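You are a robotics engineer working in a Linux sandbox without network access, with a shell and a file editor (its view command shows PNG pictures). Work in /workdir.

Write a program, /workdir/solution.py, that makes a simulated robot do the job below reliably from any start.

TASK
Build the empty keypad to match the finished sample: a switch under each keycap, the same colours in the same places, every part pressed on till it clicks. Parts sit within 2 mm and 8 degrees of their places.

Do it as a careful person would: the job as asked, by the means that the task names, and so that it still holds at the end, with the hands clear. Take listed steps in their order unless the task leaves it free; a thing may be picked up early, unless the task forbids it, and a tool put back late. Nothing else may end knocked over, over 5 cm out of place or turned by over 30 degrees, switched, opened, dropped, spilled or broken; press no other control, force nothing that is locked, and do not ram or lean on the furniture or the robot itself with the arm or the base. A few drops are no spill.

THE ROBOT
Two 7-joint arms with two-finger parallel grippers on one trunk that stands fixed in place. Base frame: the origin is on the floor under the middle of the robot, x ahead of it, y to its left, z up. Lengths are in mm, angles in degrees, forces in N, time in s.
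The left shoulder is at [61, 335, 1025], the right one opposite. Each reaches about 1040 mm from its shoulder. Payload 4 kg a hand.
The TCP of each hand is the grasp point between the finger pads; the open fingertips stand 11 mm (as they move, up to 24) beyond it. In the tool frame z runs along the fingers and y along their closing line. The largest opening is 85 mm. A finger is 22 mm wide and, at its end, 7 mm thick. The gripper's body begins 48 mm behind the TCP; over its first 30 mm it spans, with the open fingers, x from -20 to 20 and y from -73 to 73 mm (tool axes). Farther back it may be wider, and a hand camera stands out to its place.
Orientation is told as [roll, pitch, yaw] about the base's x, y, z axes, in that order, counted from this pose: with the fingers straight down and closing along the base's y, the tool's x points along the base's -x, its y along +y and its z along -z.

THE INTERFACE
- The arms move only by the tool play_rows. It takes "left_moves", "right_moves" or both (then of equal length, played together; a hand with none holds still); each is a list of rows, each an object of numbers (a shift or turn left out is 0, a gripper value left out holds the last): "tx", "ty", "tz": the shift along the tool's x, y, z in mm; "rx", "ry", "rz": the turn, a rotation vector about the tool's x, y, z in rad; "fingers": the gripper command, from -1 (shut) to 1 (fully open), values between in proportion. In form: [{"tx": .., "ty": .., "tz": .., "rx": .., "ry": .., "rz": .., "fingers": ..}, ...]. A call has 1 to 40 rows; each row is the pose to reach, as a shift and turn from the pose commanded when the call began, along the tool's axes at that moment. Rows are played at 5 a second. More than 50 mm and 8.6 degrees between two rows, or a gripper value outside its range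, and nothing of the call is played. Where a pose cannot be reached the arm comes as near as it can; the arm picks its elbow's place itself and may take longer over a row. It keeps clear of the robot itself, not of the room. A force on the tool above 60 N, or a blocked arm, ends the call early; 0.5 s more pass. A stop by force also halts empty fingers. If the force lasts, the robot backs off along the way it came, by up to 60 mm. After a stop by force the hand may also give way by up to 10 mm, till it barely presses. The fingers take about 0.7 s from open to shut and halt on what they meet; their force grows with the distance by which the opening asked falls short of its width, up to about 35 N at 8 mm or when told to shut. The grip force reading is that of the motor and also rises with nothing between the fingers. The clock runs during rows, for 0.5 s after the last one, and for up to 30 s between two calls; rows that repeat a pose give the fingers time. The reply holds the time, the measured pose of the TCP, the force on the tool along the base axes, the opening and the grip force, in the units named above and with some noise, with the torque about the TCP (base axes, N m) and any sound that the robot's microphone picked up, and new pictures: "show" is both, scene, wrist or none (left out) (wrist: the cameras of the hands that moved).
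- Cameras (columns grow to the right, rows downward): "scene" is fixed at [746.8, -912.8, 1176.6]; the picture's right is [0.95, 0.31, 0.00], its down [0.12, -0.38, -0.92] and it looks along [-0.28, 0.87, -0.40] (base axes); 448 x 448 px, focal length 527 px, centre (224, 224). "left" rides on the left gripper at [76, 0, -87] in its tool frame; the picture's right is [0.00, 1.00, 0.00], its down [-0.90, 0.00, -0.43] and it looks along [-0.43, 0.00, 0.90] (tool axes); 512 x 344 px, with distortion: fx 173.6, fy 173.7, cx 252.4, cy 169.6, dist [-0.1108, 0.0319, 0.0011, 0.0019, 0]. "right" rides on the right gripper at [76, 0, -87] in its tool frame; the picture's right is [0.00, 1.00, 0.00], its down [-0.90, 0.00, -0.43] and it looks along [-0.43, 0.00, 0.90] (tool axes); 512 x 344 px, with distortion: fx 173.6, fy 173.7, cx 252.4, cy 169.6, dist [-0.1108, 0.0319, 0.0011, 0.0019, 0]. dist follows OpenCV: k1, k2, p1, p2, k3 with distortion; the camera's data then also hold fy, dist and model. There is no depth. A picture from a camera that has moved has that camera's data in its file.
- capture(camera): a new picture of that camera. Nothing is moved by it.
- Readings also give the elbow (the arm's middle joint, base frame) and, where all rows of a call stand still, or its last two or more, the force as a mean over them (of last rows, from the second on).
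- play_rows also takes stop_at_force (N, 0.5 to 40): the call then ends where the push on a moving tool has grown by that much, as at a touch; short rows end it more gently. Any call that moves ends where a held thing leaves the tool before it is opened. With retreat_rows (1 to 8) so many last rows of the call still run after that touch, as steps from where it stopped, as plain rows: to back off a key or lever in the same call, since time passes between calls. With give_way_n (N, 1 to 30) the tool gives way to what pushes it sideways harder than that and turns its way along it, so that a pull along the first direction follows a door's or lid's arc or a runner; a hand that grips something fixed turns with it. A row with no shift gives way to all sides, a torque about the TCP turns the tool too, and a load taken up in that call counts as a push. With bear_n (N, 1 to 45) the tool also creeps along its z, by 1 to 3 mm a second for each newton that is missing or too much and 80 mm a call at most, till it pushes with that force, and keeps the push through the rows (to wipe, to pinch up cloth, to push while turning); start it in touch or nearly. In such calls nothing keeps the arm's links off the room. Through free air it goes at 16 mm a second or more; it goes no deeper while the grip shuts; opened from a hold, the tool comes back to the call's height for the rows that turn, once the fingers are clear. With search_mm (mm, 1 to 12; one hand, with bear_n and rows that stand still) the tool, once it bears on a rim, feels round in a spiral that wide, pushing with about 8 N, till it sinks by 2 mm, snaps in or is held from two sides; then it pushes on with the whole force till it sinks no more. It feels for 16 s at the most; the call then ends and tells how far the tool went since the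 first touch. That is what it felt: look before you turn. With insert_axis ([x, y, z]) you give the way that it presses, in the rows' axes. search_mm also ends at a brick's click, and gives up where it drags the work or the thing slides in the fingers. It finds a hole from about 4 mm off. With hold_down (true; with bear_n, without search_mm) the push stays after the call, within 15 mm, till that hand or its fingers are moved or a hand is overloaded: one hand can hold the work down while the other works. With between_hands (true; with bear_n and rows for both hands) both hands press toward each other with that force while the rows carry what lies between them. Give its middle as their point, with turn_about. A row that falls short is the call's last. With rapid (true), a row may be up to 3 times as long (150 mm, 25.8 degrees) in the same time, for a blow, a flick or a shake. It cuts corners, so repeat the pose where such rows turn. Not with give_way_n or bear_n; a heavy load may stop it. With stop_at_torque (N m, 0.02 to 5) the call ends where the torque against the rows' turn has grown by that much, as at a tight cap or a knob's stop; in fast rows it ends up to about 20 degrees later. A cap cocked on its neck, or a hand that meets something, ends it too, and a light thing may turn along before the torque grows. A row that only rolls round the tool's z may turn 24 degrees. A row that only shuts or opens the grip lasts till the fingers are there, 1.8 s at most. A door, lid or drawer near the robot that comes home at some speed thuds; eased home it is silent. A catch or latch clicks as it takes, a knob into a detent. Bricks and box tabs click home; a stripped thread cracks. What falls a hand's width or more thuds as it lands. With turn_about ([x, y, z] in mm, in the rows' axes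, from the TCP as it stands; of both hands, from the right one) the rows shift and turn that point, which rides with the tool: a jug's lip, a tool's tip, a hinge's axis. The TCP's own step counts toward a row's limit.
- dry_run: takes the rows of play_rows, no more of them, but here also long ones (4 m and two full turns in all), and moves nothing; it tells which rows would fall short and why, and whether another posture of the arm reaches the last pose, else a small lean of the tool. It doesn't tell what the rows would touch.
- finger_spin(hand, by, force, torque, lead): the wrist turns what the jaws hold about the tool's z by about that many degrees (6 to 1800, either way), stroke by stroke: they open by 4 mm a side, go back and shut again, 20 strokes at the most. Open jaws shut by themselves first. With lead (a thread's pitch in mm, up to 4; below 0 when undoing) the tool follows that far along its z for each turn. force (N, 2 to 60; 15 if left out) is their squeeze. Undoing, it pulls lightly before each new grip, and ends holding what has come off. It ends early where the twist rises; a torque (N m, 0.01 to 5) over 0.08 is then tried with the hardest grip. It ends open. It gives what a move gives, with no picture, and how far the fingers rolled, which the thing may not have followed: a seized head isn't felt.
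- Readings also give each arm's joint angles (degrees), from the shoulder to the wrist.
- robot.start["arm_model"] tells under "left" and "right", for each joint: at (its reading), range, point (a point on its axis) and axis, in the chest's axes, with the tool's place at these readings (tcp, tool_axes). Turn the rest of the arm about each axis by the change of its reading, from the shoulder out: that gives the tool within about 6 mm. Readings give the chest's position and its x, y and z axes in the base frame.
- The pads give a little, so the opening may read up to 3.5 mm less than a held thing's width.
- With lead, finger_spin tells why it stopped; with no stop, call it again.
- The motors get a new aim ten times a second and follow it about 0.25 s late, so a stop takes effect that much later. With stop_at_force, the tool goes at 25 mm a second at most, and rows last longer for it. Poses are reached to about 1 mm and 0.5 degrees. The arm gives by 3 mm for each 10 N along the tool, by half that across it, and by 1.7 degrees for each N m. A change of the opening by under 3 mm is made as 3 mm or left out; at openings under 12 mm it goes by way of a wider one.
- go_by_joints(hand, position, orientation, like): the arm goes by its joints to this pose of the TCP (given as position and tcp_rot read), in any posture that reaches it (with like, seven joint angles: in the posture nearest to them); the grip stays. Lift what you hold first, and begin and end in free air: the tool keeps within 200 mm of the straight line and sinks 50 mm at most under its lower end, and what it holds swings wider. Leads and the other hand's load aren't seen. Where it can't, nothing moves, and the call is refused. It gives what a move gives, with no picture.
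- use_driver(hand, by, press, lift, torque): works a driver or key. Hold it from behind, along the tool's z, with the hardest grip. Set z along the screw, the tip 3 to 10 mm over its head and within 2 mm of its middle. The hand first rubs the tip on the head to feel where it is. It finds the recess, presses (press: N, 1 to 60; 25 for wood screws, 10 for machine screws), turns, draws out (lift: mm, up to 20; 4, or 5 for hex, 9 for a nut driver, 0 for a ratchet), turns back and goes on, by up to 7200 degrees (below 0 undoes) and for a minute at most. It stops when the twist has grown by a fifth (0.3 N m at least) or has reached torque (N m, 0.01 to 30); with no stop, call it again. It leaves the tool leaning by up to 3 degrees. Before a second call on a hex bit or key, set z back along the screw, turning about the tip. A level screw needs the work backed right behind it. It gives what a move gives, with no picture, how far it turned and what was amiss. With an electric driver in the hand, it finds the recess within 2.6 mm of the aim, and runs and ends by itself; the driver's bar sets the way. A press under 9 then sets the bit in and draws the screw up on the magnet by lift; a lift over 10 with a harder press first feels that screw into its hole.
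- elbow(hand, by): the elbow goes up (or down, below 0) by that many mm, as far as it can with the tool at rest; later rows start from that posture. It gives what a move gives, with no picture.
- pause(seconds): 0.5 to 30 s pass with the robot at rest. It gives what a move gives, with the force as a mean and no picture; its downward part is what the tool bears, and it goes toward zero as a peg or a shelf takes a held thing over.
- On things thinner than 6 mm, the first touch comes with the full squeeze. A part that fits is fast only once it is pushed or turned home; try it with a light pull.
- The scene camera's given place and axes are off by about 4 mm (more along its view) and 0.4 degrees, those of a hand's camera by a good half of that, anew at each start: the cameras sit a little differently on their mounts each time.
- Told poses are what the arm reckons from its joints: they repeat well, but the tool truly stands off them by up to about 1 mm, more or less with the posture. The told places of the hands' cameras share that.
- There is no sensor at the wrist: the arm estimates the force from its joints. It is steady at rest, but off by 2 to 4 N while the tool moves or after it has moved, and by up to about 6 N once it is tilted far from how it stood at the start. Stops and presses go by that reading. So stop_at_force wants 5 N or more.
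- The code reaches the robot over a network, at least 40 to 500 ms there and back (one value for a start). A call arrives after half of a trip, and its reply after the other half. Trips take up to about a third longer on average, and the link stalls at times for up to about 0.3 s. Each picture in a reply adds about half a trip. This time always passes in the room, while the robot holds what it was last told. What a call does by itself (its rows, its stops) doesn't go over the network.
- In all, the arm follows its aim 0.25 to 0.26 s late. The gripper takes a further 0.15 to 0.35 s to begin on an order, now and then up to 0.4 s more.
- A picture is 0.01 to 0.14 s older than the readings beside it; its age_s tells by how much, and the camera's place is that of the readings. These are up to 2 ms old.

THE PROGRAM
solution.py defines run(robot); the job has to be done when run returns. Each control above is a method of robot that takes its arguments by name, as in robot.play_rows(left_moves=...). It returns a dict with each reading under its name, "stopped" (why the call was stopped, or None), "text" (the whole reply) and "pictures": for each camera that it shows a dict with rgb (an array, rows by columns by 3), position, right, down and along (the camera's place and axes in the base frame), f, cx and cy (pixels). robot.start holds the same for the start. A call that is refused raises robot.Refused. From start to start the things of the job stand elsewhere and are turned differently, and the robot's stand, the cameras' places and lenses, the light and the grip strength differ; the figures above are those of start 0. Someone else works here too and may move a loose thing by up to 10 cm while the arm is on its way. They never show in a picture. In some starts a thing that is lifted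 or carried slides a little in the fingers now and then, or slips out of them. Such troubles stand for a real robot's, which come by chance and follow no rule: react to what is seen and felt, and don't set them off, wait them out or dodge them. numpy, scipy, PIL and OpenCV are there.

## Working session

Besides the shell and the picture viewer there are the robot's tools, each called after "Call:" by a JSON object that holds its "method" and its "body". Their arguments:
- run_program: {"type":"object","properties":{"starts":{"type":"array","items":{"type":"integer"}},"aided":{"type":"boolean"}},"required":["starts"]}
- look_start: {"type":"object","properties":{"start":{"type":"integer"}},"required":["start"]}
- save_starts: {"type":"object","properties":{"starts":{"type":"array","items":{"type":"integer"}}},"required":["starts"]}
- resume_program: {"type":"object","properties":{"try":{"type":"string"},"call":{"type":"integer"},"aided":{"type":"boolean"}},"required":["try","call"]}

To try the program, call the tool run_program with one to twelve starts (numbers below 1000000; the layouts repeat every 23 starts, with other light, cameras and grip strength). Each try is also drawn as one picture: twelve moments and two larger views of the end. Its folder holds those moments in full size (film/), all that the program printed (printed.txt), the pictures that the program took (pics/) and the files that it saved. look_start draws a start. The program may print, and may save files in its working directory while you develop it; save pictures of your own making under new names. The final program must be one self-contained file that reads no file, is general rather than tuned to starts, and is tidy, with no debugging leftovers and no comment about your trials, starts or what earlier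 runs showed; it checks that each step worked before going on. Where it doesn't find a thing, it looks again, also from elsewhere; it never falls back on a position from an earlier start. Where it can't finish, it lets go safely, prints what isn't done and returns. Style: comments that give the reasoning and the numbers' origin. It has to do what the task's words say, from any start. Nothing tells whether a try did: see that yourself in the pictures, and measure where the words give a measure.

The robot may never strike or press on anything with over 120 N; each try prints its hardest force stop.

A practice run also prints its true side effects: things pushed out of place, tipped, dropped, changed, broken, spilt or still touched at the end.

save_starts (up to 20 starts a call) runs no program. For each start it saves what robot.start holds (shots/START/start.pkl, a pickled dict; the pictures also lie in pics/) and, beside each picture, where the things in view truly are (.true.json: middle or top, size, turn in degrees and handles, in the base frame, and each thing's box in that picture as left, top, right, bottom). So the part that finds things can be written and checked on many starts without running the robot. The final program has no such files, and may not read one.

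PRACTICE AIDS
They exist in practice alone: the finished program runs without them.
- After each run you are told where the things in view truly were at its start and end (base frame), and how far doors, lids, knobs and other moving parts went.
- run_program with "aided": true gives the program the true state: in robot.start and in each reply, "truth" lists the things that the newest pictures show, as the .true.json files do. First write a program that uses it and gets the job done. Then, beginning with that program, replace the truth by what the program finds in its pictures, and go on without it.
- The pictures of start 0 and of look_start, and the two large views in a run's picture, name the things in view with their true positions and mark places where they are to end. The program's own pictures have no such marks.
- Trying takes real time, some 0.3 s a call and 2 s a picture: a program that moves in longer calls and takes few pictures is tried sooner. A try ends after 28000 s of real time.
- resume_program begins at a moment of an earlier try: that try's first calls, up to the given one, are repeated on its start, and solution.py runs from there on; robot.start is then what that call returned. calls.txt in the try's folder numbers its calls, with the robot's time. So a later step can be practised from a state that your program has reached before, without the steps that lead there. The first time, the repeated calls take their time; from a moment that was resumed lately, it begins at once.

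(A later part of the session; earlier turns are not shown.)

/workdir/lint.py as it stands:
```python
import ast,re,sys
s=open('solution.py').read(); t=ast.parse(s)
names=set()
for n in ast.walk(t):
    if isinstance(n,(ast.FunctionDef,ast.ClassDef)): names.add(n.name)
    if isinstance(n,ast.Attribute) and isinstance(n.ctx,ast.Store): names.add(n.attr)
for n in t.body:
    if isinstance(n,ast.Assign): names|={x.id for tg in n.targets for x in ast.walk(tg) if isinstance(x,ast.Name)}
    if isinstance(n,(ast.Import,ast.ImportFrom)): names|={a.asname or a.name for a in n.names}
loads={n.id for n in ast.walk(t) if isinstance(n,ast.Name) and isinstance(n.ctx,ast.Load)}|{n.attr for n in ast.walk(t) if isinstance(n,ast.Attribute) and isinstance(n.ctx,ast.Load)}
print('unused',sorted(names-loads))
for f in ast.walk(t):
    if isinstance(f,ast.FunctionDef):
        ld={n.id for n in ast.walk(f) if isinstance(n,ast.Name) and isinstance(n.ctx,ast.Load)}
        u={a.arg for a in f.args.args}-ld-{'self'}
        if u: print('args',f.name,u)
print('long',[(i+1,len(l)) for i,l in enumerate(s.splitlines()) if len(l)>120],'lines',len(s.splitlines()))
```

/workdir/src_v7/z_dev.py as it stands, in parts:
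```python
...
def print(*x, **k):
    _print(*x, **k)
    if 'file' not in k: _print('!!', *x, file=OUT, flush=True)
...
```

```bash
cd /workdir; cmp solution.py runs/038_start94/solution.py && cmp solution.py runs/037_start83/solution.py && echo "same file"; python3 lint.py; grep -n -i "open(\|pickle\|truth\|imwrite\|start [0-9]\|trial\|debug" solution.py
cat > t23.py <<'EOF'
import cv2, glob, numpy as np
runs=['037_start82','037_start83','037_start84','037_start86','037_start87','038_start88','038_start89','038_start90','038_start92','038_start93','038_start94']
ims=[]
for r in runs:
    m=cv2.imread('runs/%s/film.png'%r)[600:1000]
    f=sorted(glob.glob('runs/%s/film/*.png'%r))[-1]; m=cv2.imread(f)
    print(r,m.shape)
    m=cv2.resize(m,(400,400)); cv2.putText(m,r,(5,20),0,0.6,(0,0,255),2); ims.append(m)
ims.append(np.zeros_like(ims[0]))
cv2.imwrite('v/ends.png',np.vstack([np.hstack(ims[j:j+4]) for j in (0,4,8)]))
import os
P=sorted(glob.glob('runs/037_start82/pics/*.png'),key=lambda f:int(os.path.basename(f).split('_')[0]))[-3:]
last=cv2.imread(sorted(glob.glob('runs/037_start82/film/*.png'))[-1])
top=np.hstack([cv2.imread(f) for f in P]); big=cv2.resize(last,(900,900),interpolation=cv2.INTER_CUBIC)
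cv2.imwrite('v/e82.png',np.vstack([top,np.pad(big,((0,0),(0,top.shape[1]-900),(0,0)))]))
EOF
python3 t23.py
```

```text
same file
unused ['__init__', 'run']
long [] lines 1398
037_start82 (400, 640, 3)
037_start83 (400, 640, 3)
037_start84 (400, 640, 3)
037_start86 (400, 640, 3)
037_start87 (400, 640, 3)
038_start88 (400, 640, 3)
038_start89 (400, 640, 3)
038_start90 (400, 640, 3)
038_start92 (400, 640, 3)
038_start93 (400, 640, 3)
038_start94 (400, 640, 3)
```

View /workdir/v/e82.png

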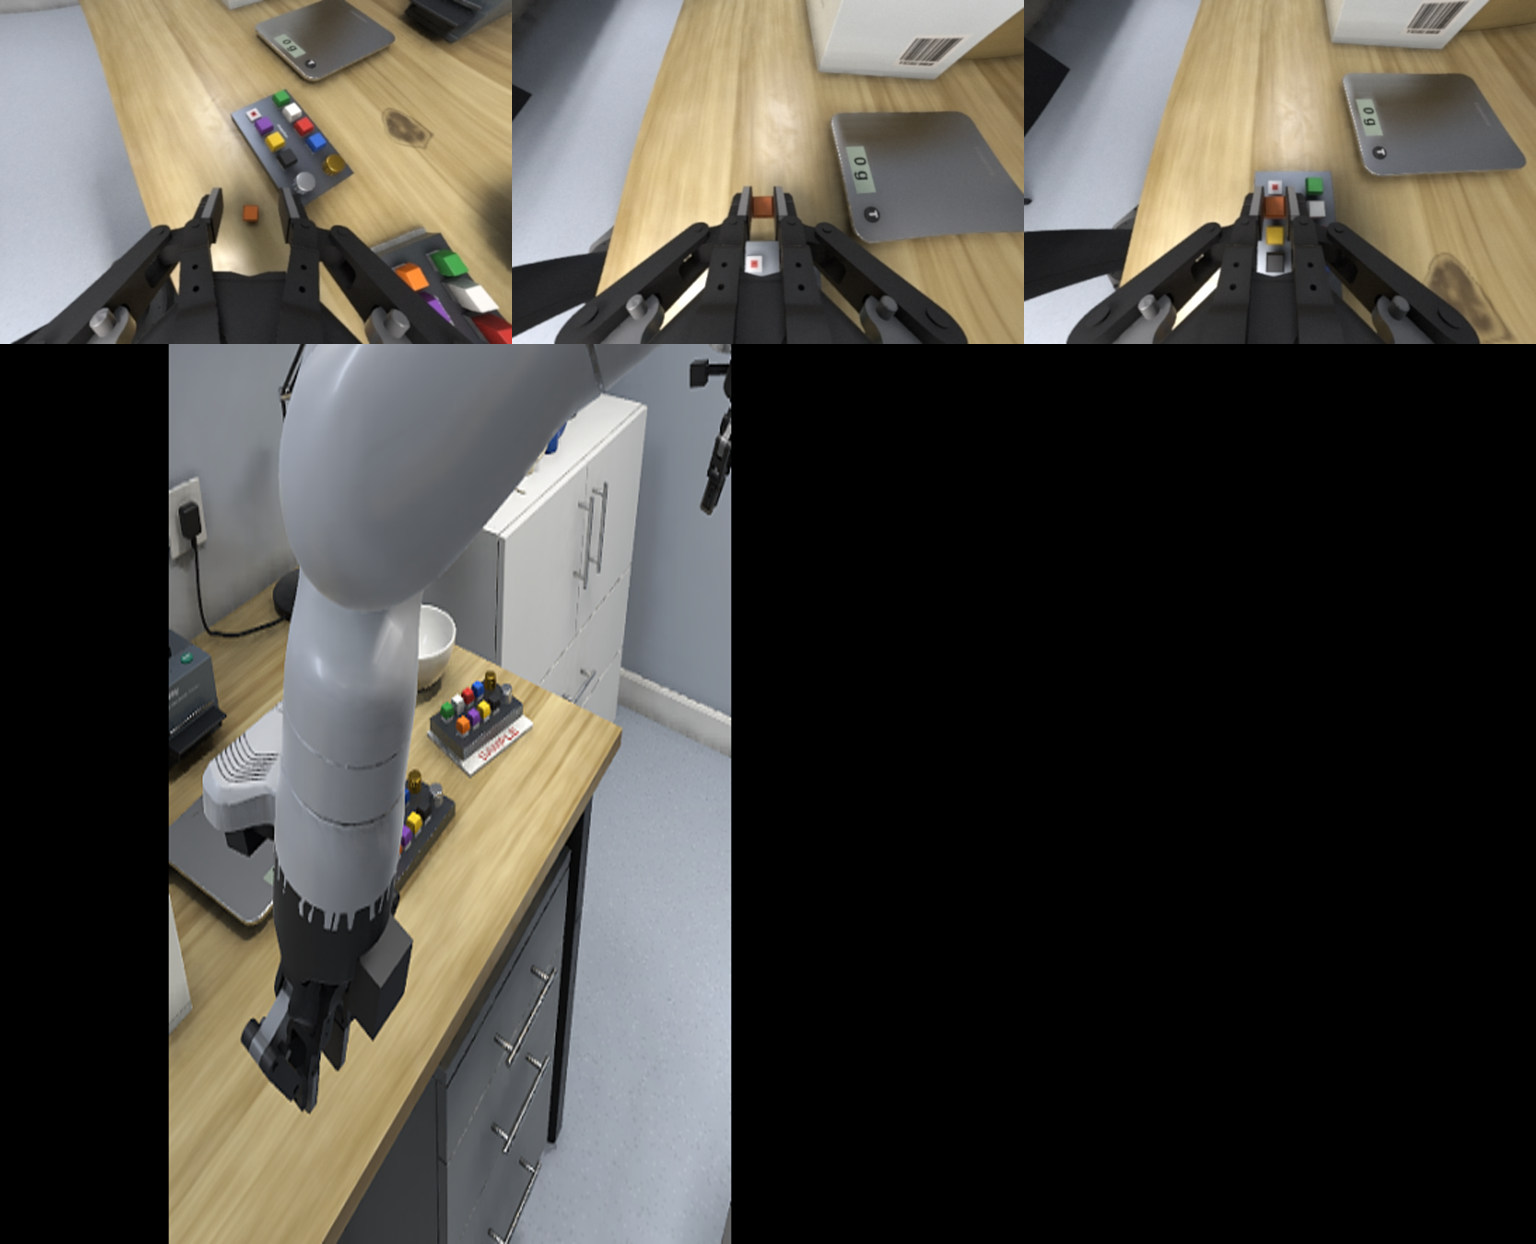

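View /workdir/v/ends.png

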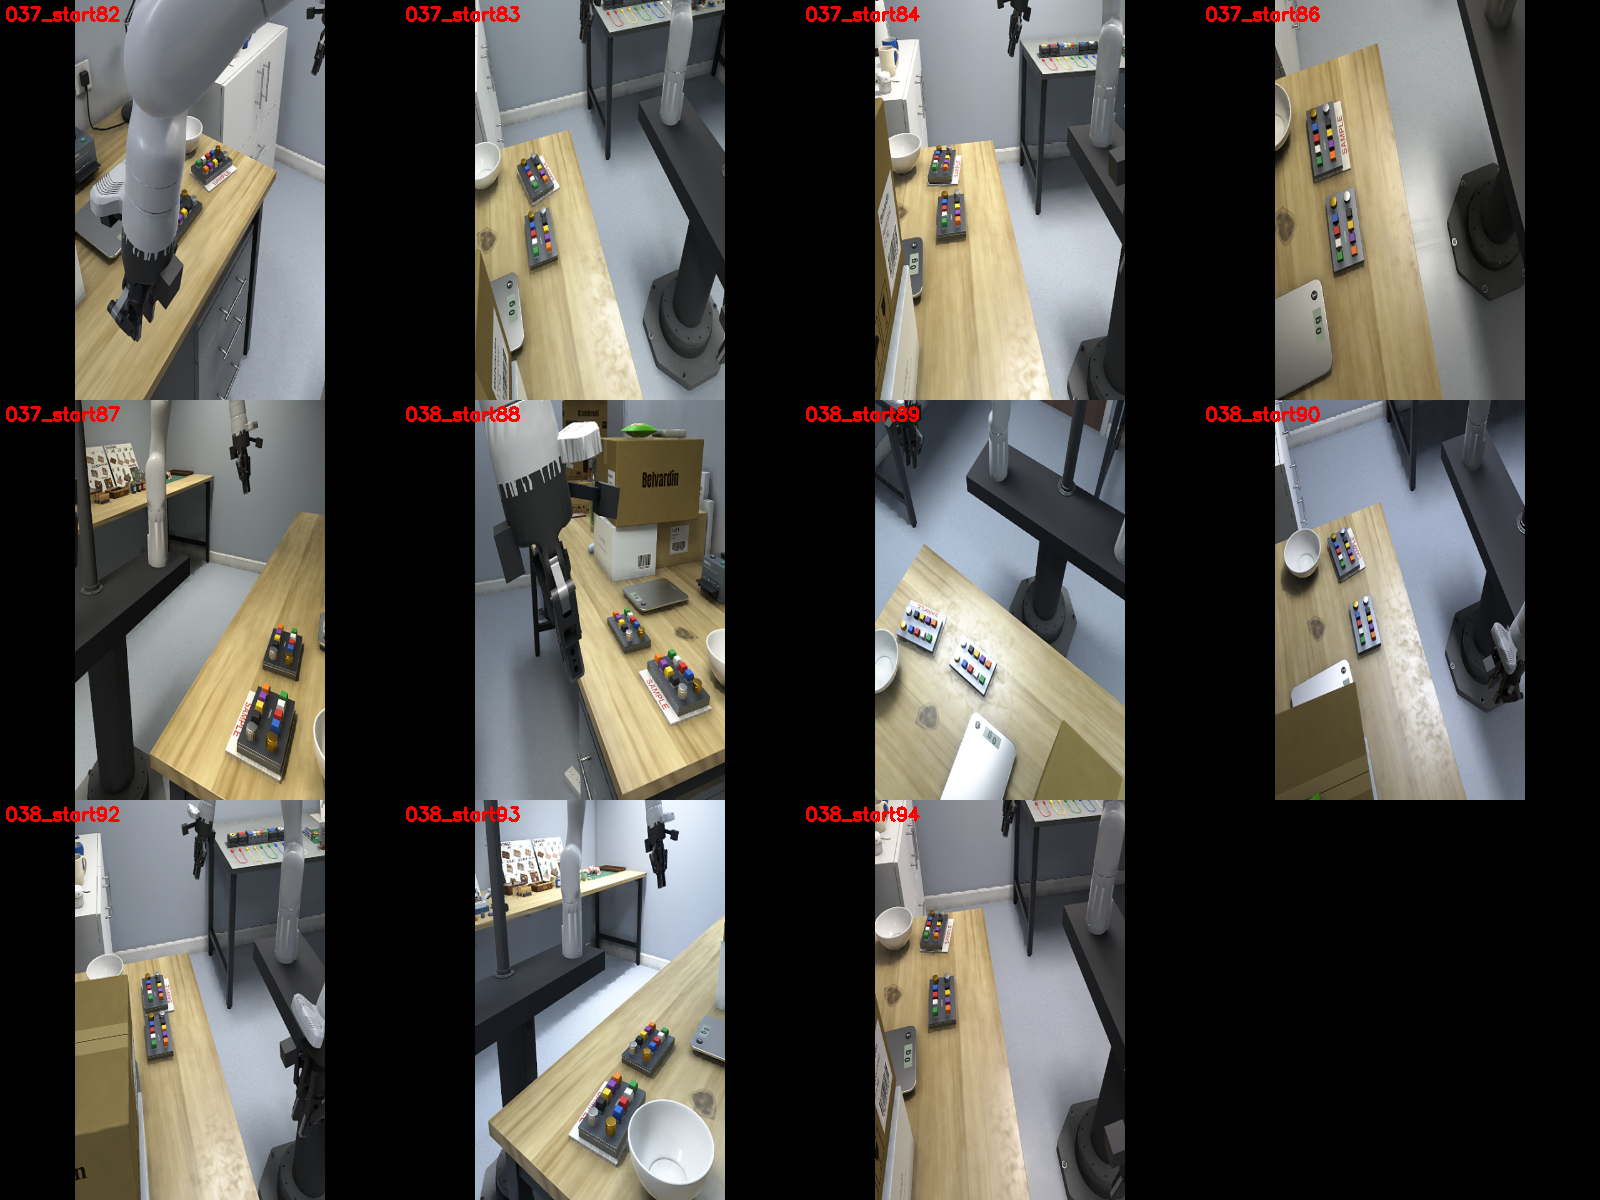

